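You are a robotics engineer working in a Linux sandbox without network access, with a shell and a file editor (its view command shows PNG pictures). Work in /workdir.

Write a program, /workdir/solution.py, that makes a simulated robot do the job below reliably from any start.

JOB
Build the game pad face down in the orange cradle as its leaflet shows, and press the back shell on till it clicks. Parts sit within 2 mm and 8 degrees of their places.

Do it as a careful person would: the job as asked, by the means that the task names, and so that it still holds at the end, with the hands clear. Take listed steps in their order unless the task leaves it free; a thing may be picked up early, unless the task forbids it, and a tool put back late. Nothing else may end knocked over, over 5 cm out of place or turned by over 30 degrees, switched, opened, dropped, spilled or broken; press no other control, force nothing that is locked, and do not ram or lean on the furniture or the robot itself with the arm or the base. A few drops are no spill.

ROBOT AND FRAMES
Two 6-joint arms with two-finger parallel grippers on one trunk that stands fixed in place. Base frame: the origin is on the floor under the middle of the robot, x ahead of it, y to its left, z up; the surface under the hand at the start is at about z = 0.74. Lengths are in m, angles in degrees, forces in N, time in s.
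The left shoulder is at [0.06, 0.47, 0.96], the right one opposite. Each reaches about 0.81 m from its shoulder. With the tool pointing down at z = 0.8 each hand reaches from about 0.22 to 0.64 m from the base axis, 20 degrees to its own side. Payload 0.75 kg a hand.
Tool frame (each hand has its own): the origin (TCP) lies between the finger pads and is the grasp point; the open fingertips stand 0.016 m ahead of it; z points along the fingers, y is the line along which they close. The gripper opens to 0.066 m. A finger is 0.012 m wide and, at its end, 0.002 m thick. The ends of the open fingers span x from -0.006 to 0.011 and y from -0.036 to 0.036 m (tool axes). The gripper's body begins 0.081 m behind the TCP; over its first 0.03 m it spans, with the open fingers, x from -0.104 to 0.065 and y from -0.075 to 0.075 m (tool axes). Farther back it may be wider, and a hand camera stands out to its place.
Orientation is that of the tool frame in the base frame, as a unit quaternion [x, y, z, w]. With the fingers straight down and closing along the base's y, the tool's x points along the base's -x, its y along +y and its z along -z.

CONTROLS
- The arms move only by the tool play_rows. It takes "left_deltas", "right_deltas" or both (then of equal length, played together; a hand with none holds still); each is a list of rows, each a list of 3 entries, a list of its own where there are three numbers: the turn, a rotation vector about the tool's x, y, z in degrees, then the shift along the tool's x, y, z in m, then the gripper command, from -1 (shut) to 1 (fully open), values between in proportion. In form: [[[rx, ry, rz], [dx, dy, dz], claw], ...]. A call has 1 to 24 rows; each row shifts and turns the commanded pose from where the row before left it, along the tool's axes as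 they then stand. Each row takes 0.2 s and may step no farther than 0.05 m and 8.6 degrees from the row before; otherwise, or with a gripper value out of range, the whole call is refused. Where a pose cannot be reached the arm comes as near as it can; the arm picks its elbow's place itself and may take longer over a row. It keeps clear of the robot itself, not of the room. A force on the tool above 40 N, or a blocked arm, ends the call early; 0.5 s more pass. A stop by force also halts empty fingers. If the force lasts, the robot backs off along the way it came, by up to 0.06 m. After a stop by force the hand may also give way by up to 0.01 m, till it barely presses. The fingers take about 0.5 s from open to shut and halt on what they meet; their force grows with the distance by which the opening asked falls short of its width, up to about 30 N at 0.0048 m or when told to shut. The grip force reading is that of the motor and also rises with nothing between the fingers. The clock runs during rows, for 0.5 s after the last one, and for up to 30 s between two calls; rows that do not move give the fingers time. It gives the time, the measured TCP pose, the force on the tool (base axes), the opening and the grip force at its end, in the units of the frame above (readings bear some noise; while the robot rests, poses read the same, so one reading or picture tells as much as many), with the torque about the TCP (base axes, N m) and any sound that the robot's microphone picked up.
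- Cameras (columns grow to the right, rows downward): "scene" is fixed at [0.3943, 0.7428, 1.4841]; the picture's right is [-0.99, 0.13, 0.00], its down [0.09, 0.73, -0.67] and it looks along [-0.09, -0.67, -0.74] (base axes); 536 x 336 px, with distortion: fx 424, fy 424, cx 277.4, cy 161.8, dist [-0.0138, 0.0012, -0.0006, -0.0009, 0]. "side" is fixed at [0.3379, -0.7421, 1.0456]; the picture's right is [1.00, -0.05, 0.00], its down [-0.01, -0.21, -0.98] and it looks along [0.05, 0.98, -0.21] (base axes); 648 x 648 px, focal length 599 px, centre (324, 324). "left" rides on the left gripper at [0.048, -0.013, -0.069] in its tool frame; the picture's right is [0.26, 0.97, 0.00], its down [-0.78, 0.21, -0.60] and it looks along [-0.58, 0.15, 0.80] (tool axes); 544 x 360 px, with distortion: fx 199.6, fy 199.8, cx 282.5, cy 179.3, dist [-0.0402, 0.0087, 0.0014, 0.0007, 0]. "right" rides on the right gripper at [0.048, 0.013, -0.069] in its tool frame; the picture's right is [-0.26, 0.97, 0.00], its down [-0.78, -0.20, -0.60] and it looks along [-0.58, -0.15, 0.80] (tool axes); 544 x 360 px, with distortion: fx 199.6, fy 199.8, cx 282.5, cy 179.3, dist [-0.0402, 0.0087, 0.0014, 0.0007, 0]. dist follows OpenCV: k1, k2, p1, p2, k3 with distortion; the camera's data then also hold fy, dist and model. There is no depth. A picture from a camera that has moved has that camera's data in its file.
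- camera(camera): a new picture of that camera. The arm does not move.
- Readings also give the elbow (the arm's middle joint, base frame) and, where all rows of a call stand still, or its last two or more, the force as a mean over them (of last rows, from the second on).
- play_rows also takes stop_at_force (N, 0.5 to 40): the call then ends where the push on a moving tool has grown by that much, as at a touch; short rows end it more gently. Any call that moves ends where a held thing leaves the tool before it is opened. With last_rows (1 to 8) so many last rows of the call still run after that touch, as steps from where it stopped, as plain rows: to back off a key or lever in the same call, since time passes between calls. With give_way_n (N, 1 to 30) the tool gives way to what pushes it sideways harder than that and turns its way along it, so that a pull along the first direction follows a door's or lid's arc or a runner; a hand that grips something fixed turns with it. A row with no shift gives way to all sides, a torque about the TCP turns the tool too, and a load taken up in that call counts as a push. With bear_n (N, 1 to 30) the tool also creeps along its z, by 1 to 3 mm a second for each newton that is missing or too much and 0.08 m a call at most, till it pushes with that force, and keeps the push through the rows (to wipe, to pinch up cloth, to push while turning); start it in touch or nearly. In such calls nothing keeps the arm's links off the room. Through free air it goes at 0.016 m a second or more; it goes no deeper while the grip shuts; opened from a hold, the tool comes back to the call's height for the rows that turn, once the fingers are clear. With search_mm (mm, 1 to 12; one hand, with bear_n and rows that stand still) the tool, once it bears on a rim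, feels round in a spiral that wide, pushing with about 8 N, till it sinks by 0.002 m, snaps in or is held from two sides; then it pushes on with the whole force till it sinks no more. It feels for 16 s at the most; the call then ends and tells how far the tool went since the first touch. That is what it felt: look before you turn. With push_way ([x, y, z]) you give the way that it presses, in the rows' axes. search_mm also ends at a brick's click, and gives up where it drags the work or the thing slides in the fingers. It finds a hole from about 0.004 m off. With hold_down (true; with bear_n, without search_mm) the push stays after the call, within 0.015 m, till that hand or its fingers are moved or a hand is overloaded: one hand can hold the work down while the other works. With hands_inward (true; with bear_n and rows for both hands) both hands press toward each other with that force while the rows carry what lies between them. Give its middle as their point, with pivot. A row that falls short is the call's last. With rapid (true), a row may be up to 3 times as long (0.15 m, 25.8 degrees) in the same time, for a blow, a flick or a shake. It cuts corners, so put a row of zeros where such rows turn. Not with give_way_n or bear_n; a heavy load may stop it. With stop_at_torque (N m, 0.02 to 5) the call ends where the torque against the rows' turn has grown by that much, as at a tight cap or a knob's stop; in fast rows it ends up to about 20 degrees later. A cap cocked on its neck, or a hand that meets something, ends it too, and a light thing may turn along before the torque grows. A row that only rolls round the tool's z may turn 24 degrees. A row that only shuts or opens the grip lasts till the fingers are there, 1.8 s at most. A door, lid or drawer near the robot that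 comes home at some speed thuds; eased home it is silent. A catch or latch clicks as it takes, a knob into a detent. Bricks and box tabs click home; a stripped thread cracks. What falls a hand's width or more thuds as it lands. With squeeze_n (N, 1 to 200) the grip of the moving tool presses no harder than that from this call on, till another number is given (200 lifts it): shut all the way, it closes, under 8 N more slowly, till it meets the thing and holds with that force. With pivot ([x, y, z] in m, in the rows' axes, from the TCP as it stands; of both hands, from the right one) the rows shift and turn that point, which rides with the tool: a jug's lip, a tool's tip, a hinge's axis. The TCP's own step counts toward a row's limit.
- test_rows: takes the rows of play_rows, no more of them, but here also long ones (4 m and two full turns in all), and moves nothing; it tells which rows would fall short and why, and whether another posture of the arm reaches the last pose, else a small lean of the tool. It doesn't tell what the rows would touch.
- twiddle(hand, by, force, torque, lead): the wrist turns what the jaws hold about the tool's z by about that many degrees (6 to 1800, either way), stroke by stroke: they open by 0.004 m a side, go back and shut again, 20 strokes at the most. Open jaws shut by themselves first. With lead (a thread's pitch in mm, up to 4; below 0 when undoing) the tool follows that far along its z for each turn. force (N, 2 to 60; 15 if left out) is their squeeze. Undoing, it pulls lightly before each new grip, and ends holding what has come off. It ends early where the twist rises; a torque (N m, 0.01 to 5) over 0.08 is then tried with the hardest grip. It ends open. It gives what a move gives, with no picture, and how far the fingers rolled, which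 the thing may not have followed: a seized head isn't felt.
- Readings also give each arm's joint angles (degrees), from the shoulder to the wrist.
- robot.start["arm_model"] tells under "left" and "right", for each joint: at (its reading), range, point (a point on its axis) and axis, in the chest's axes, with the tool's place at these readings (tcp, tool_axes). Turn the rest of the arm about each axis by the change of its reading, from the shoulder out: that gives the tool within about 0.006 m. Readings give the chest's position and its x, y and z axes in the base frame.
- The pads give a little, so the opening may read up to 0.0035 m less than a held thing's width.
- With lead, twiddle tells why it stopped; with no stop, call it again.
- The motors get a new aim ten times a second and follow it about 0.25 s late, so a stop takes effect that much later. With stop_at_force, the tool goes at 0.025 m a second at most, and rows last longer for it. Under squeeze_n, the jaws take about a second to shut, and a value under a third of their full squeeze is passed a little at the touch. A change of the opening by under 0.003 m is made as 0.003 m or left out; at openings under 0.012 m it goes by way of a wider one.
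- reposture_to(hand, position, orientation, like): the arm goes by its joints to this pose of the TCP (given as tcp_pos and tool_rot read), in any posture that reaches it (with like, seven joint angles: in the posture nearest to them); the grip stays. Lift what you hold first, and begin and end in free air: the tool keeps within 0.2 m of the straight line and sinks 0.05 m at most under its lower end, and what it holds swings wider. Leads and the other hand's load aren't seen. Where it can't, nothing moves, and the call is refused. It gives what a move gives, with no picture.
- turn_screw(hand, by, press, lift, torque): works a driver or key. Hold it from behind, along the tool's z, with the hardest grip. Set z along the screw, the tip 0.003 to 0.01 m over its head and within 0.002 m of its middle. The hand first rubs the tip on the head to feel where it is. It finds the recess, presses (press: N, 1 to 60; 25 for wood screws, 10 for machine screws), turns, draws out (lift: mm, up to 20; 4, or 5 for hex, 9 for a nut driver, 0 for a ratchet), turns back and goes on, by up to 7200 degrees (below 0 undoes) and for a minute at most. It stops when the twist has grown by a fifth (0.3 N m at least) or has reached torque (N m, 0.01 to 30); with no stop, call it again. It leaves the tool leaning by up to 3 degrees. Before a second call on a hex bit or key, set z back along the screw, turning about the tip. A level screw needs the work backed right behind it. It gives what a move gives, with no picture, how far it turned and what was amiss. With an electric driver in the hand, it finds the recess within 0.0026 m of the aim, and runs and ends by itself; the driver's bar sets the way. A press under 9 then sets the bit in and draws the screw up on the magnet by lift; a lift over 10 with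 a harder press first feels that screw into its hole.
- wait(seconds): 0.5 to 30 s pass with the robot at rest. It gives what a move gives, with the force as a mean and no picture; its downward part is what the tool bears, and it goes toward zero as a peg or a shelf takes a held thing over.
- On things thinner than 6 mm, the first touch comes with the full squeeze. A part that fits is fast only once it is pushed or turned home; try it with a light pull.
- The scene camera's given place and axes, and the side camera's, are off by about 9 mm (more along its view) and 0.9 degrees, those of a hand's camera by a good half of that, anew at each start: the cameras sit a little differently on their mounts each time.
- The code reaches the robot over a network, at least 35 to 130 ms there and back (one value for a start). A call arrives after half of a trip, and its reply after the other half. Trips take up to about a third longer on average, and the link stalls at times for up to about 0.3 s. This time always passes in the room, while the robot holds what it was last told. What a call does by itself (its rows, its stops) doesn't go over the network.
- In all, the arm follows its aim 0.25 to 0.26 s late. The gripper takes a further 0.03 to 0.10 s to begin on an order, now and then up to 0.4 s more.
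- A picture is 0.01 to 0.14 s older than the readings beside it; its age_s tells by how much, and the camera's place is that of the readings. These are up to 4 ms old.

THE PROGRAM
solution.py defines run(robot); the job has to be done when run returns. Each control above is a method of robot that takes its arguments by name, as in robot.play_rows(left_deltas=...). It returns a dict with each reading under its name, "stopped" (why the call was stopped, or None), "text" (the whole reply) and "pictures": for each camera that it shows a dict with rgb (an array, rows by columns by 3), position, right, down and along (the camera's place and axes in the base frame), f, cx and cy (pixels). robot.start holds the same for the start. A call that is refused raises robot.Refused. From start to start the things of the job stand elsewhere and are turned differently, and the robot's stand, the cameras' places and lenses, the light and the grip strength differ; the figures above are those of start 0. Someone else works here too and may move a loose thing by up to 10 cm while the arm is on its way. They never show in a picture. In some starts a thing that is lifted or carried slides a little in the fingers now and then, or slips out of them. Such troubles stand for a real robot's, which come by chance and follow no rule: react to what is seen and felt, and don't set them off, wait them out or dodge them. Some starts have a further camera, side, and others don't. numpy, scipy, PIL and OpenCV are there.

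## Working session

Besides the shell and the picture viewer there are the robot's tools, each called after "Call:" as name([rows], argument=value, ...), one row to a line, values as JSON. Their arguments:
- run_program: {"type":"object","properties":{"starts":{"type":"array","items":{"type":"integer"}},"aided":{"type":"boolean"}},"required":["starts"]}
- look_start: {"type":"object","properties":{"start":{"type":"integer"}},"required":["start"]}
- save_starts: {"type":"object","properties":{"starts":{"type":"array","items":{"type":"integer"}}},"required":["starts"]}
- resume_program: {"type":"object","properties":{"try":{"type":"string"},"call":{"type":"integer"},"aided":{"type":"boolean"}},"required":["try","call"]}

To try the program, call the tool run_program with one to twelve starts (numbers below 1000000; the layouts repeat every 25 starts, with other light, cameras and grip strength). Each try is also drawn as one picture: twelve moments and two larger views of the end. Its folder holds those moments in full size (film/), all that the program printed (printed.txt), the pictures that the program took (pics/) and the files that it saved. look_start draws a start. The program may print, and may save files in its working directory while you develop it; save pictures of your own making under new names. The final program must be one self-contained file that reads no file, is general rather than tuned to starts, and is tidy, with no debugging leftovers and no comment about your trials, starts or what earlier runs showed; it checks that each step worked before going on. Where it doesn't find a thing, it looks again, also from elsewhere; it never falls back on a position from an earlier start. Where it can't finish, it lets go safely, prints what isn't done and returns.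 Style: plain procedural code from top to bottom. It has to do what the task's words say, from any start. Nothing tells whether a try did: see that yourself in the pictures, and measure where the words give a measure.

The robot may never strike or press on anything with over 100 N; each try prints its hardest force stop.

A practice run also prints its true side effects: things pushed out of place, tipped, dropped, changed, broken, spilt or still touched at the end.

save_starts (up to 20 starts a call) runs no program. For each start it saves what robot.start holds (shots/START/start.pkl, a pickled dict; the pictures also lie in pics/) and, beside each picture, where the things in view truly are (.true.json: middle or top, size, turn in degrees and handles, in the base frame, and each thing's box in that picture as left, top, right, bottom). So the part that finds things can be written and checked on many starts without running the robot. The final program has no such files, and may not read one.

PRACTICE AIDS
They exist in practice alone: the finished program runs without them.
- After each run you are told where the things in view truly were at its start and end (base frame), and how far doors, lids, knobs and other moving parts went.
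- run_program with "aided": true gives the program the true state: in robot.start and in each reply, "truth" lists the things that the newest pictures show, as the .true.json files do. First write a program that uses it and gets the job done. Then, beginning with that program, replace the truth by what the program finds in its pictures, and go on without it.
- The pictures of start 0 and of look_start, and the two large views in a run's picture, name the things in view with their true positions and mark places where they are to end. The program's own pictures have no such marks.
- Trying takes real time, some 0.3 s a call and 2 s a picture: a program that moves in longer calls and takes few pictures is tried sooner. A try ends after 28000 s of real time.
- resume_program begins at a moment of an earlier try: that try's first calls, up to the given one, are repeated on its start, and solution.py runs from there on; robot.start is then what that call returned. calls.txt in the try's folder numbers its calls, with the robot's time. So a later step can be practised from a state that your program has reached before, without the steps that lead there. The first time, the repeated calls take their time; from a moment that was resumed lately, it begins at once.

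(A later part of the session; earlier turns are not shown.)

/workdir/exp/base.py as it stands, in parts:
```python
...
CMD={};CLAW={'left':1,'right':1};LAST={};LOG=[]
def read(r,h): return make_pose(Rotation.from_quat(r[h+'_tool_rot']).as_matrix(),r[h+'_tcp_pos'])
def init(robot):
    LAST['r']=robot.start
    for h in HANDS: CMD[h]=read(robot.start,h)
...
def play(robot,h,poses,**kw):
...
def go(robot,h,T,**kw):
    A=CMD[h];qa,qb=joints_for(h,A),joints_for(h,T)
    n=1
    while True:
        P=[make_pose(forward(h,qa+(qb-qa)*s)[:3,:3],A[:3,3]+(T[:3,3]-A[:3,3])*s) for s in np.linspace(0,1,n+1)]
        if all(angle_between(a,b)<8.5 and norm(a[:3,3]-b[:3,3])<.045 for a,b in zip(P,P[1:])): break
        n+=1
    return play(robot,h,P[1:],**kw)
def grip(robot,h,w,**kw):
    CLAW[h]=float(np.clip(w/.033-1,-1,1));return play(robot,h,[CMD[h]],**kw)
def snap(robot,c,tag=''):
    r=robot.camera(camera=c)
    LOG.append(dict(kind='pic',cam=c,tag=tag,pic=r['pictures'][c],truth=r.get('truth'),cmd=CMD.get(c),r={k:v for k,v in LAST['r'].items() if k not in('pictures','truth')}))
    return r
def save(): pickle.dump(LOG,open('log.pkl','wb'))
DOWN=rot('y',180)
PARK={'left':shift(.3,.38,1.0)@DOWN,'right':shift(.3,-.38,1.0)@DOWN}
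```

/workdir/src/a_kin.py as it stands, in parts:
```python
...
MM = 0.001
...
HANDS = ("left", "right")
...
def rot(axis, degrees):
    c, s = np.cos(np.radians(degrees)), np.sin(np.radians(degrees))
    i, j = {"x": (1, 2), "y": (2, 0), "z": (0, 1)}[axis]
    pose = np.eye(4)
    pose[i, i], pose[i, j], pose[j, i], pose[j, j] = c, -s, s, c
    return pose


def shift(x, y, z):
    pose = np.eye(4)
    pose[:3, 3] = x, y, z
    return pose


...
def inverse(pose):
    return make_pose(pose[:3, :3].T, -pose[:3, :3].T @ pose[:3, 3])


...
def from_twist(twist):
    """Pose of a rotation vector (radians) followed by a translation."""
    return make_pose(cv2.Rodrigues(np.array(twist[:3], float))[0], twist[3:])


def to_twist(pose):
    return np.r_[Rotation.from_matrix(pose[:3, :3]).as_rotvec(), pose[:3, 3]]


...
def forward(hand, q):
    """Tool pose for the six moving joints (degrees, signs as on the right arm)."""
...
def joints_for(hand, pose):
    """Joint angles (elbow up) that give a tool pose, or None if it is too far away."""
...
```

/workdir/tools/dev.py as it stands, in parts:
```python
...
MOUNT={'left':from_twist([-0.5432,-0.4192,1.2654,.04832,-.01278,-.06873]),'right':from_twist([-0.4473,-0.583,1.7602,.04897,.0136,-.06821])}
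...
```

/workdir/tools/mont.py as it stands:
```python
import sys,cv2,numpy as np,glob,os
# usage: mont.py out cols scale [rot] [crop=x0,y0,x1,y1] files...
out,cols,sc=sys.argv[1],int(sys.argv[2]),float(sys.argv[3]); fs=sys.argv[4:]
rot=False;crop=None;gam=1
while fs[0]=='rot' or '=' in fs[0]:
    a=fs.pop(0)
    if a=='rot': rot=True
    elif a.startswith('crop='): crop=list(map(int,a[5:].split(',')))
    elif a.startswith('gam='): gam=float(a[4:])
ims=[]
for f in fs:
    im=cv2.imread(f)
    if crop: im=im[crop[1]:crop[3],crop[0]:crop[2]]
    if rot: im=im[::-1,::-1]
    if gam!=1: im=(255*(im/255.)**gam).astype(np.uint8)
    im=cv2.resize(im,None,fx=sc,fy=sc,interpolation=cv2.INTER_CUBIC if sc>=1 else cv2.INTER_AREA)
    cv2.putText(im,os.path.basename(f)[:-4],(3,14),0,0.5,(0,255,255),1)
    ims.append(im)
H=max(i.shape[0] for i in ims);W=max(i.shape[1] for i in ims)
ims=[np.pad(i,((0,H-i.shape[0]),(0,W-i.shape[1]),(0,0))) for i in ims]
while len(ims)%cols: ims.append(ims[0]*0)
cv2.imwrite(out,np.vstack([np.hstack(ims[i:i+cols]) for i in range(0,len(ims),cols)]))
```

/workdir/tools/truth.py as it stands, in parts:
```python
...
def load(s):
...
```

Call:
run_program(starts=[8])

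```text
start 8: the program ran to its end; ended at 127 s after 124 calls; force stops 0; side effects: none; picture: runs/007_start8/film.png
truly, at the start (base frame, m): front shell middle [0.357, 0.136, 0.752], turned -90.0 degrees; direction key middle [0.225, 0.027, 0.747], turned -83.0 degrees; pad button middle [0.411, -0.103, 0.747], turned -120.0 degrees; pad button middle [0.49, 0.279, 0.747], turned -167.0 degrees; pad button middle [0.433, -0.179, 0.747], turned 5.0 degrees; pad button middle [0.545, -0.111, 0.747], turned -160.0 degrees; menu key middle [0.469, -0.096, 0.747], turned 31.0 degrees; menu key middle [0.505, 0.165, 0.747], turned -179.0 degrees; direction contact pad middle [0.311, 0.294, 0.742], turned -118.0 degrees; button contact pad middle [0.263, 0.14, 0.749], turned -94.0 degrees; menu contact pad middle [0.278, 0.07, 0.749], turned -96.0 degrees; pad circuit board middle [0.281, -0.08, 0.753], turned -91.0 degrees; back shell middle [0.353, -0.065, 0.748], turned -90.0 degrees; pink cloth middle [0.466, 0.483, 0.759], its own corners [[0.438, 0.444, 0.741], [0.393, 0.515, 0.76], [0.396, 0.457, 0.757], [0.597, 0.419, 0.757]], 23% lying open; clock oscillator middle [0.415, -0.275, 0.751], turned -90.0 degrees; program chip middle [0.47, -0.275, 0.749], turned -90.0 degrees
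truly, at the end (base frame, m): front shell middle [0.357, 0.136, 0.752], turned -90.0 degrees; direction key middle [0.225, 0.027, 0.747], turned -83.0 degrees; pad button middle [0.411, -0.103, 0.747], turned -120.0 degrees; pad button middle [0.49, 0.279, 0.747], turned -167.0 degrees; pad button middle [0.433, -0.179, 0.747], turned 5.0 degrees; pad button middle [0.545, -0.111, 0.747], turned -160.0 degrees; menu key middle [0.469, -0.096, 0.747], turned 31.0 degrees; menu key middle [0.505, 0.165, 0.747], turned -179.0 degrees; direction contact pad middle [0.311, 0.294, 0.742], turned -118.0 degrees; button contact pad middle [0.263, 0.14, 0.749], turned -94.0 degrees; menu contact pad middle [0.278, 0.07, 0.749], turned -96.0 degrees; pad circuit board middle [0.281, -0.08, 0.753], turned -91.0 degrees; back shell middle [0.353, -0.065, 0.748], turned -90.0 degrees; clock oscillator middle [0.415, -0.275, 0.751], turned -90.0 degrees; program chip middle [0.47, -0.275, 0.749], turned -90.0 degrees; pink cloth middle [0.466, 0.483, 0.759], its own corners [[0.438, 0.444, 0.741], [0.393, 0.515, 0.76], [0.396, 0.457, 0.757], [0.597, 0.419, 0.757]], 23% lying open
one time_s: 18.4
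left_tcp_pos: [0.3013, 0.3781, 1.0004]
left_tool_rot: [-0.002, 1.0, -0.001, 0.001]
left_contact_force: [2.7, -1.6, 1.4]
left_moment: [-0.03, -0.06, 0.05]
left_gripper_width: 0.066
left_gripper_force: 0.1
left_joint angles: [20.8, -17.8, 0.0, 120.1, 0.1, 77.7, 21.0]
left_elbow: [0.0272, 0.4821, 1.2641]
right_tcp_pos: [0.4175, -0.0203, 0.8888]
right_tool_rot: [-0.36, 0.931, 0.055, 0.03]
right_contact_force: [-4.9, -5.4, -1.5]
right_moment: [0.0, -0.03, 0.03]
right_gripper_width: 0.066
right_gripper_force: 0.1
right_joint angles: [50.2, 45.5, 0.0, 52.3, 4.0, 76.1, 7.2]
right_elbow: [0.224, -0.2739, 1.1279]
right joints allow a turn about the tool's z of: [160.0, -180.0]
chest position: [0.0001, 0.0, 0.96]
chest axes: [[1.0, 0.0, 0.0], [0.0, 1.0, 0.0], [0.0, 0.0, 1.0]]
repost time_s: 113.8
left_tcp_pos: [0.3012, 0.3782, 1.0003]
left_tool_rot: [-0.002, 1.0, -0.001, 0.0]
left_contact_force: [2.7, -1.5, -0.2]
left_moment: [-0.05, -0.04, 0.0]
left_gripper_width: 0.066
left_gripper_force: 0.1
left_joint angles: [20.8, -17.8, 0.0, 120.1, 0.1, 77.7, 21.0]
left_elbow: [0.0272, 0.4821, 1.2641]
right_tcp_pos: [0.4156, -0.0242, 0.8755]
right_tool_rot: [-0.359, 0.932, 0.05, 0.021]
right_contact_force: [-4.4, -5.6, -1.5]
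right_moment: [-0.02, -0.02, 0.03]
right_gripper_width: 0.066
right_gripper_force: 0.1
right_joint angles: [50.1, 46.2, 0.0, 53.5, 4.0, 75.5, 7.0]
right_elbow: [0.225, -0.2719, 1.1251]
chest position: [0.0001, 0.0, 0.96]
chest axes: [[1.0, 0.0, 0.0], [0.0, 1.0, 0.0], [0.0, 0.0, 1.0]]
giveway time_s: 126.7
left_tcp_pos: [0.3012, 0.3782, 1.0003]
left_tool_rot: [-0.002, 1.0, -0.001, 0.0]
left_contact_force: [3.0, -1.2, -0.1]
left_moment: [-0.02, -0.06, 0.06]
left_gripper_width: 0.066
left_gripper_force: 0.1
left_joint angles: [20.8, -17.8, 0.0, 120.1, 0.1, 77.7, 21.0]
left_elbow: [0.0272, 0.4821, 1.2641]
right_tcp_pos: [0.4158, -0.0241, 0.8745]
right_tool_rot: [-0.359, 0.932, 0.049, 0.02]
right_contact_force: [-4.9, -6.3, 0.2]
right_moment: [0.02, -0.02, 0.02]
right_gripper_width: 0.066
right_gripper_force: 0.2
right_joint angles: [50.1, 46.3, 0.0, 53.4, 3.9, 75.5, 7.1]
right_elbow: [0.226, -0.2719, 1.124]
right joints allow a turn about the tool's z of: [160.0, -180.0]
chest position: [0.0001, 0.0, 0.96]
chest axes: [[1.0, 0.0, 0.0], [0.0, 1.0, 0.0], [0.0, 0.0, 1.0]]
```

```bash
cd /workdir && export OMP_NUM_THREADS=1 OPENBLAS_NUM_THREADS=1 && cat > exp/t11.py <<'EOF'
exec(open('/workdir/tools/dev.py').read())
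L=pickle.load(open('runs/007_start8/log.pkl','rb'));h='right'
for mode in('one','zeros','many','stop','rapid','tiny','repost','giveway'):
    R=[l for l in L if l.get('mode')==mode]
    e=np.array([read(l['r'],h)[:3,3]-l['cmd'][:3,3] for l in R])*1e3
    q=np.array([np.delete(l['r'][h+'_joint angles'],2)-joints_for(h,l['cmd']) for l in R])
    print(mode,'dt',np.diff([l['r']['time_s'] for l in R]).mean().round(2));print(e.T);print(q.mean(0),q.std(0))
print(R[-1]['r'])
EOF
python exp/t11.py | cut -c1-600
```

```text
one dt 0.82
[[-0.83 -0.74 -0.33  0.41  0.86  0.42 -0.2   1.49  1.28  0.89  1.09  1.9   1.41]
 [-2.65 -2.65 -2.7  -2.3  -2.73 -2.7  -1.5  -2.53 -2.39 -1.77 -2.67 -2.28 -1.71]
 [ 1.02  0.68  1.42  1.73  1.22  1.07  1.2   2.3   1.96  2.    1.5   2.16  2.09]]
[-0.16 -0.13 -0.07 -0.11  0.48 -0.26] [0.07 0.11 0.26 0.15 0.16 0.16]
zeros dt 1.2
[[ 0.07  0.16 -0.23  0.21 -0.54  0.02  0.3   0.29  1.18  0.59  1.19  0.9   1.51]
 [-2.45 -2.15 -1.7  -2.3  -1.43 -1.   -1.6  -1.83 -2.19 -1.57 -2.17 -2.08 -2.81]
 [ 0.72  0.58  0.82  1.03  1.42  1.37  1.1   1.7   1.36  1.8   1.    1.46  1.49]]
[-0.15 -0.09 -0.05 -0.08  0.41 -0.2 ] [0.08 0.07 0.17 0.15 0.16 0.17]
many dt 1.42
[[ 0.37  0.76  0.27  0.21  0.66  1.32  0.4   1.09  1.38  1.69  1.49  2.4   1.51]
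 [-1.95 -2.15 -1.4  -2.5  -2.23 -2.1  -1.9  -2.43 -2.29 -2.07 -2.47 -1.98 -1.71]
 [ 0.72  0.88  1.82  0.93  1.82  1.47  1.6   1.4   1.46  2.1   1.6   2.06  2.19]]
[-0.2  -0.13 -0.03 -0.03  0.34 -0.32] [0.05 0.11 0.22 0.1  0.19 0.14]
stop dt 0.93
[[ 0.17  0.06  0.47  0.11  0.36  0.72  0.4   0.79  1.38  1.39  1.09  1.8   1.41]
 [-2.95 -2.05 -2.   -1.6  -2.33 -1.5  -1.8  -2.33 -2.99 -2.17 -2.47 -2.38 -1.81]
 [ 1.52  1.38  1.62  1.13  1.62  1.87  1.4   1.6   0.86  1.3   2.1   1.96  1.99]]
[-0.19 -0.07 -0.14 -0.07  0.5  -0.24] [0.07 0.13 0.25 0.14 0.19 0.2 ]
rapid dt 0.8
[[ 0.07  0.86  0.57  0.31  0.56  0.92  0.9   1.19  0.98  0.49  1.69  1.2   1.91]
 [-1.25 -2.35 -2.5  -1.8  -1.93 -2.3  -2.1  -1.83 -2.49 -1.67 -1.97 -1.38 -2.11]
 [ 0.42  1.38  1.12  0.73  1.02  1.17  1.1   1.6   1.56  1.6   1.3   2.36  1.89]]
[-0.17 -0.04 -0.14 -0.1   0.42 -0.24] [0.08 0.16 0.31 0.12 0.28 0.13]
tiny dt 1.21
[[-0.13  0.26  0.07 -0.19  0.06  0.42 -0.2   0.29  0.28  0.79  0.69  0.3   1.51]
 [-2.05 -1.95 -2.2  -1.6  -1.43 -1.5  -1.4  -1.03 -2.39 -1.67 -0.77 -1.28 -1.31]
 [ 0.92  1.18  1.12  0.93  0.72  1.07  1.2   1.1   1.06  2.3   1.7   1.36  0.89]]
[-0.13 -0.   -0.23 -0.02  0.54 -0.25] [0.08 0.14 0.27 0.15 0.21 0.2 ]
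repost dt 0.82
[[ -0.33  -1.94  -1.63  -1.59  -1.84  -0.98  -1.9   -2.21  -1.52  -1.01  -1.21  -1.1   -0.49]
 [ -4.65  -5.55  -5.4   -5.3   -5.43  -5.8   -5.3   -5.23  -5.59  -6.07  -5.07  -5.68  -5.61]
 [ -7.98 -10.62 -11.48 -10.97 -11.18 -11.23 -10.9  -11.   -10.54 -10.8  -11.2  -10.94 -11.21]]
[-0.2   0.57  0.93 -0.22  0.03 -0.23] [0.07 0.13 0.2  0.13 0.18 0.13]
giveway dt 0.83
[[ -1.03  -0.84  -1.23  -0.79  -1.54  -0.98  -0.8   -0.91  -0.82  -0.61  -0.11  -0.6   -0.29]
 [ -5.35  -5.45  -5.    -6.    -5.03  -5.6   -5.1   -5.23  -5.19  -5.47  -5.27  -5.48  -5.51]
 [-12.08 -11.62 -12.18 -12.27 -12.08 -12.13 -12.   -12.1  -11.44 -12.1  -11.8  -12.14 -12.21]]
[-0.25  0.78  0.78 -0.22  0.04 -0.24] [0.07 0.11 0.22 0.18 0.19 0.14]
{'stopped': None, 'text': "time_s: 126.7\nleft_tcp_pos: [0.3012, 0.3782, 1.0003]\nleft_tool_rot: [-0.002, 1.0, -0.001, 0.0]\nleft_contact_force: [3.0, -1.2, -0.1]\nleft_moment: [-0.02, -0.06, 0.06]\nleft_gripper_width: 0.066\nleft_gripper_force: 0.1\nleft_joint angles: [20.8, -17.8, 0.0, 120.1, 0.1, 77.7, 21.0]\nleft_elbow: [0.0272, 0.4821, 1.2641]\nright_tcp_pos: [0.4158, -0.0241, 0.8745]\nright_tool_rot: [-0.359, 0.932, 0.049, 0.02]\nright_contact_force: [-4.9, -6.3, 0.2]\nright_moment: [0.02, -0.02, 0.02]\nright_gripper_width: 0.066\nright_gripper_force: 0.2\nright_joint angles: [50.1, 46.3
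```

```bash
cd /workdir && cat > exp/e4.py <<'EOF'
def run(robot):
    init(robot)
    go(robot,'left',PARK['left']);go(robot,'right',PARK['right'])
    h='right'
    X=shift(.45,-.05,.90)@rot('z',45)@rot('y',-10)@DOWN
    go(robot,h,X,test=True);q0=joints_for(h,X)
    r=robot.reposture_to(hand=h,position=X[:3,3].tolist(),orientation=Rotation.from_matrix(X[:3,:3]).as_quat().tolist());CMD[h]=X
    d=np.array([.5,.7,-.9,.8,.8,.8])
    for mode,st,n in(('a',.002,1),('b',.02,1),('c',.1,1),('d',1,20),('e',1,-8)):
        go(robot,h,forward(h,q0-9*d));go(robot,h,forward(h,q0-6*d))
        for k in range(14):
            if n>0: r=play(robot,h,[forward(h,q0+(-6+(k+s)*st)*d) for s in np.arange(1,n+1)/n])
            else:
                T=forward(h,q0+(k-5)*d);r=play(robot,h,[T@shift(1e-4*(i%2),0,0) for i in range(9)])
            LOG[-1]['mode']=mode
    for k in range(4):
        r=robot.wait(seconds=2);print(r[h+'_tcp_pos'])
    for k in range(3):
        r=play(robot,h,[CMD[h]],bear_n=2);print(r[h+'_tcp_pos'],r['time_s'],r['text'][-200:] if k==0 else '')
    r=play(robot,h,[CMD[h]@shift(0,0,1e-3)]);print(r[h+'_tcp_pos'])
    save()
EOF
cat src/a_kin.py exp/base.py exp/e4.py > solution.py
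```

```text
(no output)
```

Call:
run_program(starts=[3])

```text
start 3: the program ran to its end; ended at 164 s after 93 calls; force stops 0; side effects: none; picture: runs/008_start3/film.png
truly, at the start (base frame, m): front shell middle [0.437, 0.163, 0.752], turned -103.0 degrees; direction key middle [0.592, -0.025, 0.747], turned 121.0 degrees; pad button middle [0.28, 0.04, 0.747], turned 29.0 degrees; pad button middle [0.445, -0.175, 0.747], turned -163.0 degrees; pad button middle [0.612, 0.033, 0.747], turned 21.0 degrees; pad button middle [0.59, 0.114, 0.747], turned -19.0 degrees; menu key middle [0.563, -0.112, 0.747], turned 34.0 degrees; menu key middle [0.536, 0.183, 0.747], turned -168.0 degrees; direction contact pad middle [0.301, 0.25, 0.742], turned -77.0 degrees; button contact pad middle [0.335, 0.178, 0.748], turned -105.0 degrees; menu contact pad middle [0.336, 0.071, 0.748], turned -96.0 degrees; pad circuit board middle [0.311, -0.062, 0.753], turned -88.0 degrees; back shell middle [0.401, -0.061, 0.748], turned -84.0 degrees; clock oscillator middle [0.465, -0.275, 0.751], turned -90.0 degrees; relay middle [0.465, -0.34, 0.758], turned -90.0 degrees; program chip middle [0.52, -0.275, 0.749], turned -90.0 degrees
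truly, at the end (base frame, m): front shell middle [0.437, 0.163, 0.752], turned -103.0 degrees; direction key middle [0.592, -0.025, 0.747], turned 121.0 degrees; pad button middle [0.28, 0.04, 0.747], turned 29.0 degrees; pad button middle [0.445, -0.175, 0.747], turned -163.0 degrees; pad button middle [0.612, 0.033, 0.747], turned 21.0 degrees; pad button middle [0.59, 0.114, 0.747], turned -19.0 degrees; menu key middle [0.563, -0.112, 0.747], turned 34.0 degrees; menu key middle [0.536, 0.183, 0.747], turned -168.0 degrees; direction contact pad middle [0.301, 0.25, 0.742], turned -77.0 degrees; button contact pad middle [0.335, 0.178, 0.748], turned -105.0 degrees; menu contact pad middle [0.336, 0.071, 0.748], turned -96.0 degrees; pad circuit board middle [0.311, -0.062, 0.753], turned -88.0 degrees; back shell middle [0.401, -0.061, 0.748], turned -84.0 degrees; clock oscillator middle [0.465, -0.275, 0.751], turned -90.0 degrees; program chip middle [0.52, -0.275, 0.749], turned -90.0 degrees; pink cloth middle [0.516, 0.483, 0.759], its own corners [[0.488, 0.445, 0.741], [0.443, 0.515, 0.76], [0.446, 0.458, 0.757], [0.647, 0.42, 0.757]], 23% lying open
[0.3977, -0.0116, 0.8757]
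[0.3977, -0.0116, 0.8757]
[0.3977, -0.0116, 0.8757]
[0.3977, -0.0116, 0.8757]
[0.398, -0.0112, 0.8757] 161.7 _elbow: [0.221, -0.2667, 1.122]
right joints allow a turn about the tool's z of: [160.0, -180.0]
chest position: [0.0003, -0.0001, 0.96]
chest axes: [[1.0, 0.0, 0.0], [0.0, 1.0, 0.0], [0.0, 0.0, 1.0]]
[0.398, -0.0112, 0.8753] 162.6 
[0.3986, -0.0107, 0.8745] 163.4 
[0.3986, -0.0111, 0.8726]
```

```bash
cd /workdir && export OMP_NUM_THREADS=1 OPENBLAS_NUM_THREADS=1 && sed -i "s/007_start8/008_start3/; s/for mode in(.*/for mode in 'abcde':/; /^print(R/d" exp/t11.py && python exp/t11.py | cut -c1-600
```

```text
a dt 0.83
[[ -0.63  -0.62  -0.61  -0.6   -0.59  -0.58  -0.57  -0.56  -0.55  -0.54  -0.53  -0.52  -0.51  -0.5 ]
 [ -5.17  -5.18  -5.19  -5.2   -5.21  -5.22  -5.24  -5.25  -5.26  -5.27  -5.28  -5.29  -5.31  -5.32]
 [-11.08 -11.07 -11.07 -11.06 -11.06 -11.05 -11.05 -11.04 -11.04 -11.03 -11.03 -11.02 -11.02 -11.01]]
[-0.37  0.66  0.75 -0.1   0.07 -0.47] [0.   0.01 0.01 0.01 0.01 0.01]
b dt 0.84
[[ -0.64  -0.55  -0.96  -1.06  -0.97  -0.88  -1.98  -1.89  -1.8   -1.71  -1.61  -2.52  -2.53  -2.43]
 [ -7.37  -6.19  -5.7   -6.02  -6.04  -6.25  -5.57  -5.69  -5.6   -5.72  -5.83  -5.15  -5.17  -5.28]
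 [-10.73 -11.28 -11.33 -12.08 -12.03 -11.98 -11.94 -11.89 -11.84 -11.79 -11.74 -11.79 -11.74 -11.69]]
[-0.3   0.63  1.01 -0.02  0.01 -0.37] [0.1  0.07 0.07 0.06 0.07 0.07]
c dt 0.86
[[ -1.17  -1.01  -2.04  -1.57  -2.3   -3.13  -3.16  -2.79  -2.51  -2.54  -2.26  -2.89  -2.51  -2.03]
 [ -3.74  -4.62  -5.    -5.58  -5.26  -4.14  -5.32  -5.7   -6.18  -5.15  -5.53  -4.91  -5.28  -5.86]
 [-10.13 -10.09 -11.64 -11.39 -11.05 -11.2  -11.36 -11.11 -10.76 -11.42 -11.17 -11.23 -11.39 -11.14]]
[-0.19  0.54  1.01 -0.08  0.01 -0.26] [0.07 0.08 0.18 0.16 0.08 0.2 ]
d dt 4.64
[[ -2.54  -3.13  -4.49  -3.44  -4.08  -4.4   -4.51  -4.02  -3.11  -3.91  -2.8   -4.79  -5.59  -6.59]
 [ -5.35  -6.4   -4.    -5.23  -5.3   -4.2   -4.23  -3.99  -3.67  -0.87  -2.58  -1.91  -2.04  -2.28]
 [-11.32 -11.88 -12.27 -10.78 -10.83 -11.5  -10.1  -10.24  -9.7   -9.    -9.74  -7.61  -6.91  -6.26]]
[ 0.16  0.49  0.9  -0.29  0.22  0.13] [0.19 0.2  0.52 0.18 0.41 0.32]
e dt 2.44
[[-6.64 -7.43 -7.09 -7.84 -6.88 -6.5  -7.21 -6.42 -7.21 -7.31 -6.1  -5.99 -5.89 -6.29]
 [-1.65 -2.1  -1.8  -1.13 -2.7  -1.7  -1.33 -1.79 -2.47 -1.57 -2.38 -2.51 -2.84 -2.78]
 [-6.12 -6.98 -6.67 -6.98 -6.03 -6.6  -6.4  -5.84 -5.9  -6.1  -6.94 -6.61 -6.01 -6.86]]
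[ 0.38  0.22  0.72 -0.03  0.81  0.29] [0.06 0.15 0.31 0.07 0.32 0.13]
```

```bash
cd /workdir && sed -n '12,14p;60,61p' runs/008_start3/calls.txt | cut -c1-400; export OMP_NUM_THREADS=1 OPENBLAS_NUM_THREADS=1 && cat > exp/t12.py <<'EOF'
exec(open('/workdir/tools/dev.py').read())
L=pickle.load(open('runs/008_start3/log.pkl','rb'));h='right'
X=shift(.45,-.05,.90)@rot('z',45)@rot('y',-10)@DOWN;q0=joints_for(h,X);d=np.array([.5,.7,-.9,.8,.8,.8])
R=[l for l in L if l.get('mode')=='d']
for nd,nr in((9,9),(4,9),(4,2)):
    c=forward(h,q0-6*d);C=c.copy();E=[]
    for k in range(14):
        for s in np.arange(1,21)/20:
            T=forward(h,q0+(-6+k+s)*d);t=to_twist(inverse(c)@T);c=T
            C=C@from_twist(np.r_[np.radians(np.degrees(t[:3]).round(nr)),t[3:].round(nd)])
        M=read(R[k]['r'],h)
        E.append(np.r_[(M[:3,3]-C[:3,3])*1e3,np.degrees(to_twist(M@inverse(C))[:3])])
    print(nd,nr);print(np.array(E).T)
EOF
python exp/t12.py
```

```text
12 12.8 s play_rows
13 13.7 s play_rows
14 14.5 s play_rows
60 72.5 s play_rows
61 77.1 s play_rows
9 9
[[ -2.54  -3.13  -4.49  -3.44  -4.08  -4.4   -4.51  -4.02  -3.11  -3.91  -2.8   -4.79  -5.59  -6.59]
 [ -5.35  -6.4   -4.    -5.23  -5.3   -4.2   -4.23  -3.99  -3.67  -0.87  -2.58  -1.91  -2.04  -2.28]
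 [-11.32 -11.88 -12.27 -10.78 -10.83 -11.5  -10.1  -10.24  -9.7   -9.    -9.74  -7.61  -6.91  -6.26]
 [ -1.13  -1.24  -1.15  -1.38  -1.49  -1.62  -1.58  -1.52  -1.38  -1.3   -1.32  -1.31  -1.28  -1.48]
 [  0.97   0.88   1.11   1.05   1.04   0.76   0.78   0.81   0.57   0.95   0.66   0.96   0.66   0.97]
 [  0.32   0.06   0.24   0.15   0.01   0.21   0.11  -0.15   0.21  -0.06  -0.24  -0.03  -0.2    0.08]]
4 9
[[ -1.81  -1.78  -2.65  -1.23  -1.61  -1.8   -1.89  -1.49  -0.8   -1.92   0.07  -1.    -0.97  -1.24]
 [ -5.16  -6.13  -3.75  -5.12  -5.45  -4.73  -5.25  -5.62  -6.03  -4.09  -5.56  -4.65  -4.69  -4.96]
 [-11.11 -11.57 -11.96 -10.58 -10.82 -11.79 -10.78 -11.39 -11.41 -11.36 -12.6  -11.06 -11.05 -11.18]
 [ -1.13  -1.24  -1.15  -1.38  -1.49  -1.62  -1.58  -1.52  -1.38  -1.3   -1.32  -1.31  -1.28  -1.48]
 [  0.97   0.88   1.11   1.05   1.04   0.76   0.78   0.81   0.57   0.95   0.66   0.96   0.66   0.97]
 [  0.32   0.06   0.24   0.15   0.01   0.21   0.11  -0.15   0.21  -0.06  -0.24  -0.03  -0.2    0.08]]
4 2
[[ -1.81  -1.77  -2.64  -1.21  -1.59  -1.77  -1.86  -1.47  -0.79  -1.93   0.04  -1.05  -1.04  -1.32]
 [ -5.16  -6.11  -3.72  -5.08  -5.39  -4.65  -5.16  -5.52  -5.94  -4.    -5.49  -4.61  -4.66  -4.94]
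 [-11.11 -11.56 -11.92 -10.51 -10.72 -11.65 -10.6  -11.17 -11.16 -11.07 -12.28 -10.72 -10.7  -10.83]
 [ -1.03  -1.06  -0.91  -1.1   -1.2   -1.33  -1.32  -1.3   -1.22  -1.21  -1.19  -1.17  -1.15  -1.38]
 [  0.97   0.89   1.13   1.09   1.1    0.84   0.89   0.96   0.76   1.17   0.78   0.99   0.62   0.87]
 [  0.28   0.     0.17   0.07  -0.05   0.17   0.1   -0.12   0.31   0.11   0.     0.19  -0.08   0.13]]
```

```bash
cd /workdir
python tools/mont.py v/a.png 3 1 shots/{2,11,14}/pics/000_{left,right,scene}.png; ls shots/2 shots/2/pics; python - <<'EOF'
import json,glob
print(sorted({t['foot_top_z'][0] for f in glob.glob('/workdir/shots/*/pics/*.true.json') for t in (lambda j: j if isinstance(j,list) else j['things'])(json.load(open(f))) if t['name']=='front shell'}))
EOF
cat tools/truth.py
```

```text
shots/2:
pics
start.pkl

shots/2/pics:
000_left.json
000_left.png
000_left.true.json
000_right.json
000_right.png
000_right.true.json
000_scene.json
000_scene.png
000_scene.true.json
000_side.json
000_side.png
000_side.true.json
[0.74]
import json,glob,sys
def load(s):
    out={}
    for f in sorted(glob.glob(f'/workdir/shots/{s}/pics/*.true.json')):
        d=json.load(open(f))
        for t in d['things']:
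            t=dict(t); t.pop('box',None)
            out[(t['name'],tuple(t.get('centre',t.get('top',[]))))]=t
        for k in d:
            if k not in('things','time_s'): out[(k,)]=d[k]
    return list(out.values())
if __name__=='__main__':
    for s in sys.argv[1:]:
        print('---',s)
        for t in load(s): print(t)
```

View /workdir/v/a.png

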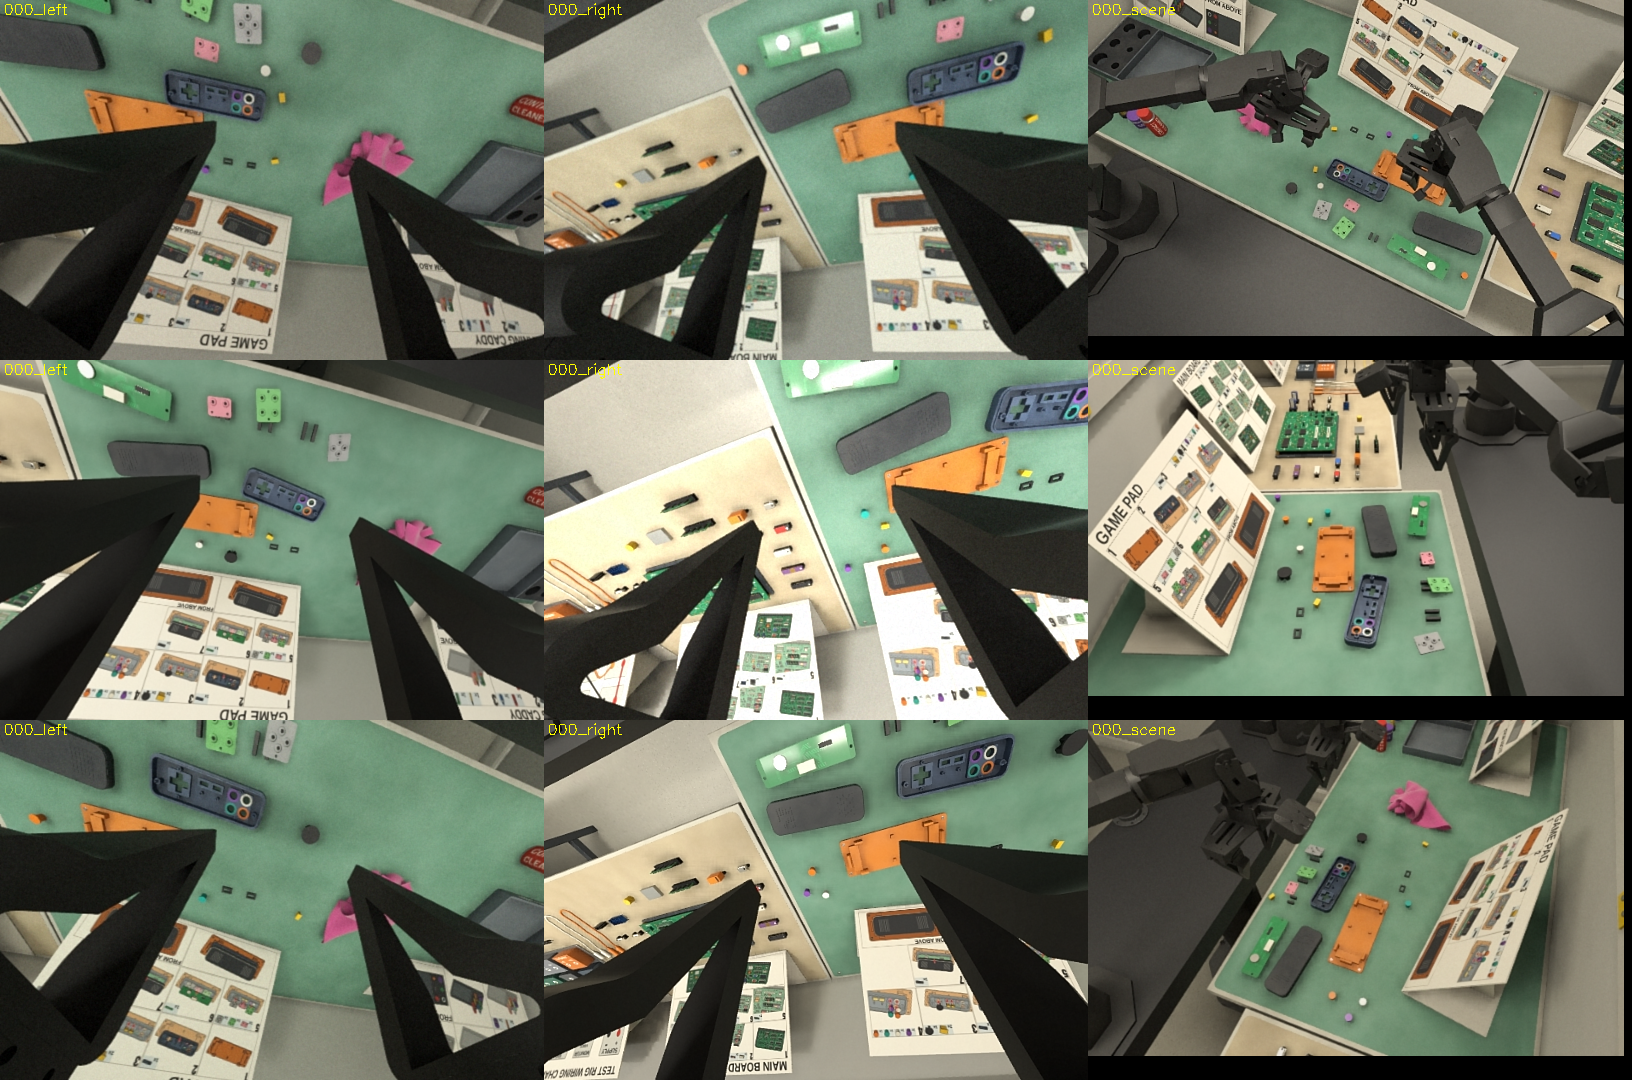

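```bash
cd /workdir && cat > exp/e5.py <<'EOF'
def run(robot):
    init(robot)
    for h in HANDS: LOG.append(dict(kind='pic',cam=h,tag='start',pic=robot.start['pictures'][h],truth=robot.start.get('truth'),r={k:v for k,v in robot.start.items() if k not in('pictures','truth')}))
    go(robot,'right',PARK['right'])
    for h in HANDS:
        s=1 if h=='left' else -1
        for x,y,lean in((.32,.17,20),(.46,.15,0),(.52,.19,-15)):
            X=shift(x,y*s,.96)@rot('z',-s*15)@rot('y',lean)@DOWN
            if go(robot,h,X,test=True): snap(robot,h,'survey')
        if h=='left': go(robot,h,PARK[h])
    save()
EOF
cat src/a_kin.py exp/base.py exp/e5.py > solution.py; python - <<'EOF'
exec(open('/workdir/tools/dev.py').read())
for x,y,lean in((.32,.17,20),(.46,.15,0),(.52,.19,-15)):
    X=shift(x,y,.96)@rot('z',-15)@rot('y',lean)@DOWN;print(joints_for('left',X),(X@MOUNT['left']).round(2)[:3].T)
EOF
```

```text
[-44.26  21.11  82.48  -9.65  93.97 -28.43] [[ 0.02  1.    0.09]
 [ 0.95 -0.04  0.3 ]
 [ 0.3   0.08 -0.95]
 [ 0.3   0.16  1.04]]
[-38.66  32.87  60.88   0.    86.24 -23.66] [[ 0.    1.   -0.  ]
 [ 0.8  -0.    0.6 ]
 [ 0.6  -0.   -0.8 ]
 [ 0.41  0.15  1.03]]
[-33.03  27.74  70.81   4.99  67.23 -19.39] [[ 0.01  1.   -0.07]
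 [ 0.63  0.04  0.78]
 [ 0.78 -0.05 -0.63]
 [ 0.45  0.19  1.01]]
```

Call:
run_program(starts=[0,1], aided=true)

```text
start 0: the program ran to its end; ended at 12 s after 20 calls; force stops 0; side effects: none; picture: runs/009_start0/film.png
truly, at the start (base frame, m): front shell middle [0.373, 0.131, 0.752], turned -89.0 degrees; direction key middle [0.48, 0.375, 0.747], turned 54.0 degrees; pad button middle [0.243, 0.044, 0.747], turned 41.0 degrees; pad button middle [0.535, 0.14, 0.747], turned -109.0 degrees; pad button middle [0.576, -0.074, 0.747], turned 21.0 degrees; pad button middle [0.291, -0.179, 0.747], turned 47.0 degrees; menu key middle [0.542, -0.032, 0.747], turned 83.0 degrees; menu key middle [0.336, 0.267, 0.747], turned 60.0 degrees; direction contact pad middle [0.382, 0.313, 0.742], turned -91.0 degrees; button contact pad middle [0.254, 0.179, 0.748], turned -77.0 degrees; menu contact pad middle [0.304, 0.068, 0.742], turned -69.0 degrees; pad circuit board middle [0.275, -0.066, 0.753], turned -83.0 degrees; back shell middle [0.375, -0.085, 0.748], turned -76.0 degrees; clock oscillator middle [0.415, -0.275, 0.751], turned -90.0 degrees; program chip middle [0.47, -0.275, 0.749], turned -90.0 degrees; relay middle [0.415, -0.34, 0.758], turned -90.0 degrees
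truly, at the end (base frame, m): front shell middle [0.373, 0.131, 0.752], turned -89.0 degrees; direction key middle [0.48, 0.375, 0.747], turned 54.0 degrees; pad button middle [0.243, 0.044, 0.747], turned 41.0 degrees; pad button middle [0.535, 0.14, 0.747], turned -109.0 degrees; pad button middle [0.576, -0.074, 0.747], turned 21.0 degrees; pad button middle [0.291, -0.179, 0.747], turned 47.0 degrees; menu key middle [0.542, -0.032, 0.747], turned 83.0 degrees; menu key middle [0.336, 0.267, 0.747], turned 60.0 degrees; direction contact pad middle [0.382, 0.313, 0.742], turned -91.0 degrees; button contact pad middle [0.254, 0.179, 0.748], turned -77.0 degrees; menu contact pad middle [0.304, 0.068, 0.742], turned -69.0 degrees; pad circuit board middle [0.275, -0.066, 0.753], turned -83.0 degrees; back shell middle [0.375, -0.085, 0.748], turned -76.0 degrees; program chip middle [0.47, -0.275, 0.749], turned -90.0 degrees; sound chip middle [0.525, -0.3, 0.749], turned -90.0 degrees; video chip middle [0.58, -0.3, 0.749], turned -90.0 degrees

start 1: the program ran to its end; ended at 12 s after 20 calls; force stops 0; side effects: none; picture: runs/009_start1/film.png
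truly, at the start (base frame, m): front shell middle [0.358, 0.082, 0.752], turned -96.0 degrees; direction key middle [0.479, 0.237, 0.747], turned -80.0 degrees; pad button middle [0.227, -0.079, 0.747], turned 67.0 degrees; pad button middle [0.455, 0.12, 0.747], turned -156.0 degrees; pad button middle [0.354, -0.24, 0.747], turned 46.0 degrees; pad button middle [0.513, -0.125, 0.747], turned -52.0 degrees; menu key middle [0.323, 0.219, 0.747], turned 103.0 degrees; menu key middle [0.557, 0.007, 0.747], turned 53.0 degrees; direction contact pad middle [0.263, 0.099, 0.75], turned -70.0 degrees; button contact pad middle [0.279, 0.027, 0.75], turned -87.0 degrees; menu contact pad middle [0.247, -0.031, 0.742], turned -111.0 degrees; pad circuit board middle [0.265, -0.186, 0.753], turned -73.0 degrees; back shell middle [0.358, -0.111, 0.748], turned 88.0 degrees; pink cloth middle [0.466, 0.383, 0.759], its own corners [[0.438, 0.345, 0.741], [0.393, 0.415, 0.76], [0.396, 0.358, 0.757], [0.597, 0.32, 0.757]], 23% lying open; leaflet middle [0.729, 0.019, 0.873], turned -77.0 degrees; clock oscillator middle [0.415, -0.375, 0.751], turned -90.0 degrees
truly, at the end (base frame, m): front shell middle [0.358, 0.082, 0.752], turned -96.0 degrees; direction key middle [0.479, 0.237, 0.747], turned -80.0 degrees; pad button middle [0.227, -0.079, 0.747], turned 67.0 degrees; pad button middle [0.455, 0.12, 0.747], turned -156.0 degrees; pad button middle [0.354, -0.24, 0.747], turned 46.0 degrees; pad button middle [0.513, -0.125, 0.747], turned -52.0 degrees; menu key middle [0.323, 0.219, 0.747], turned 103.0 degrees; menu key middle [0.557, 0.007, 0.747], turned 53.0 degrees; direction contact pad middle [0.263, 0.099, 0.75], turned -70.0 degrees; button contact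 pad middle [0.279, 0.027, 0.75], turned -87.0 degrees; menu contact pad middle [0.247, -0.031, 0.742], turned -111.0 degrees; pad circuit board middle [0.265, -0.186, 0.753], turned -73.0 degrees; back shell middle [0.358, -0.111, 0.748], turned 88.0 degrees; program chip middle [0.47, -0.375, 0.749], turned -90.0 degrees; pink cloth middle [0.466, 0.383, 0.759], its own corners [[0.438, 0.345, 0.741], [0.393, 0.415, 0.76], [0.396, 0.358, 0.757], [0.597, 0.32, 0.757]], 23% lying open; clock oscillator middle [0.415, -0.375, 0.751], turned -90.0 degrees
```

```bash
cd /workdir && ls runs/009_start0/pics; python tools/mont.py v/a.png 3 1 $(ls runs/009_start0/pics/*.png | grep -v 000_) $(ls runs/009_start1/pics/*.png | grep -v 000_)
```

```text
000_left.json
000_left.png
000_right.json
000_right.png
000_scene.json
000_scene.png
000_side.json
000_side.png
004_left.json
004_left.png
007_left.json
007_left.png
011_left.json
011_left.png
015_right.json
015_right.png
019_right.json
019_right.png
022_right.json
022_right.png
```

View /workdir/v/a.png

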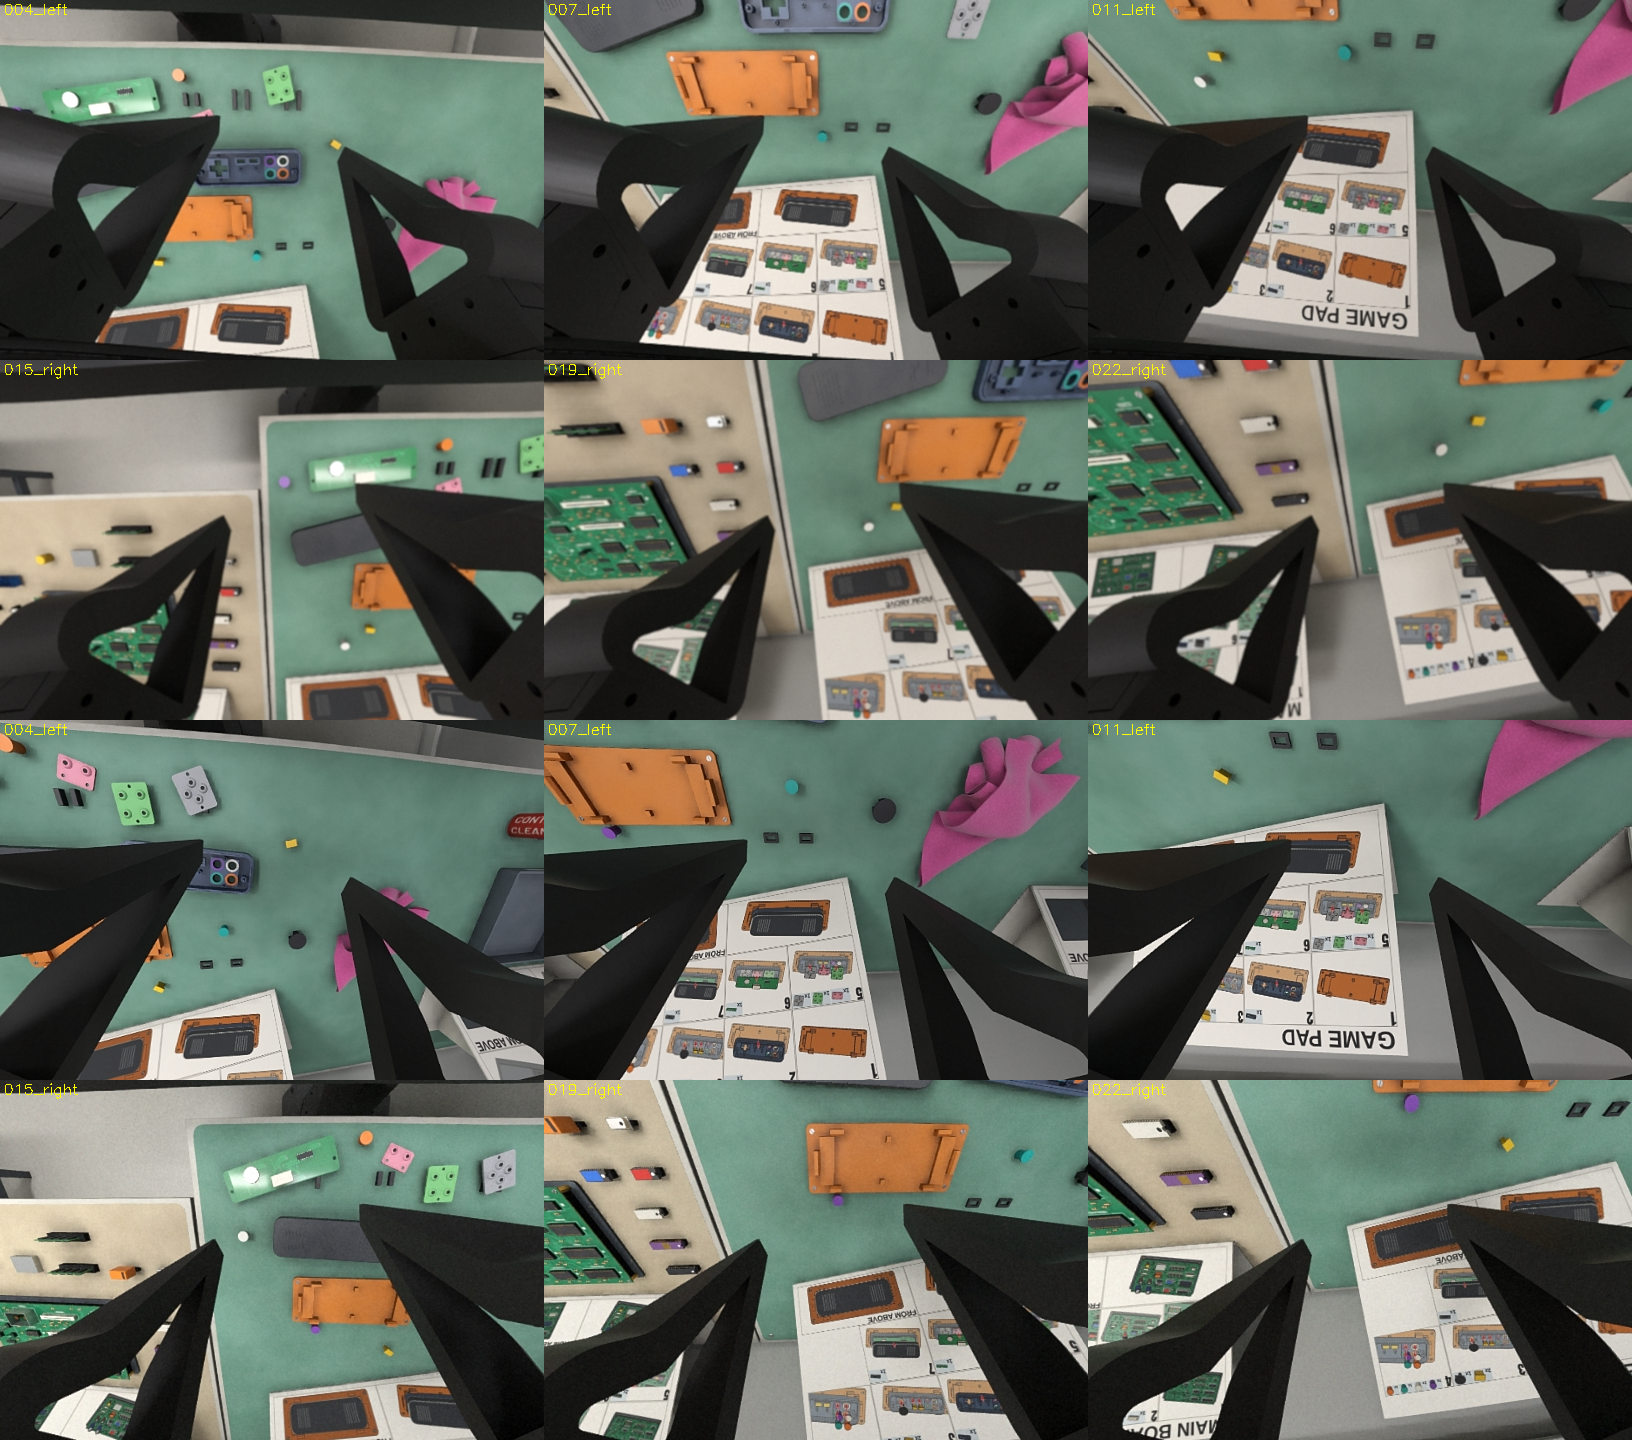

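```bash
cd /workdir && df -h . | tail -1 && cat > exp/e6.py <<'EOF'
def run(robot):
    init(robot);np.set_printoptions(precision=2,suppress=True)
    go(robot,'left',PARK['left'])
    h='right'
    X=shift(.35,-.15,.95)@DOWN
    go(robot,h,X)
    def rep(X):
        r=robot.reposture_to(hand=h,position=X[:3,3].tolist(),orientation=Rotation.from_matrix(X[:3,:3]).as_quat().tolist());CMD[h]=X;return r
    rep(X)
    def can(T):
        t=to_twist(inverse(X)@T);return 'every row' in robot.test_rows(right_deltas=[[np.degrees(t[:3]).tolist(),t[3:].tolist(),0]])['text']
    for yaw,lean in((0,0),(0,-20),(0,20),(45,0),(90,0),(135,0),(180,0)):
        out=[]
        for z in(.758,.80,.84,.88,.92):
            lo,hi=.08,.36
            for k in range(6):
                m=(lo+hi)/2
                if can(shift(m,-.15,z)@rot('z',yaw)@rot('y',lean)@DOWN): hi=m
                else: lo=m
            out.append(round(hi,3))
        print(yaw,lean,out)
    A=shift(.56,-.18,.79)@rot('z',30)@rot('y',-15)@DOWN
    go(robot,h,A);grip(robot,h,0)
    def show(t,r): print(t,r[h+'_tcp_pos'],r[h+'_contact_force'],r[h+'_joint angles'],r['stopped'])
    for k in range(0,40,4):
        r=play(robot,h,[shift(0,0,-.016-k*MM)@A]);show(f'z{CMD[h][2,3]:.3f}',r)
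    go(robot,h,A)
    d=(A[:3,:3].T@[0,0,-.005]).tolist()
    r=robot.play_rows(right_deltas=[[[0,0,0],d,-1]]*12,stop_at_force=15);show('stop',r);print(r['text'][:300])
    show('wait',robot.wait(seconds=1))
    d=(A[:3,:3].T@[0,0,.02]).tolist()
    r=robot.play_rows(right_deltas=[[[0,0,0],d,-1]]*2);show('up40',r)
    T=read(r,h);show('rep',rep(T))
    r=robot.play_rows(right_deltas=[[[0,0,0],d,-1]]*2);show('up40',r)
EOF
cat src/a_kin.py exp/base.py exp/e6.py > solution.py
```

```text
/dev/vda        252G  2.2G   80G   3% /
```

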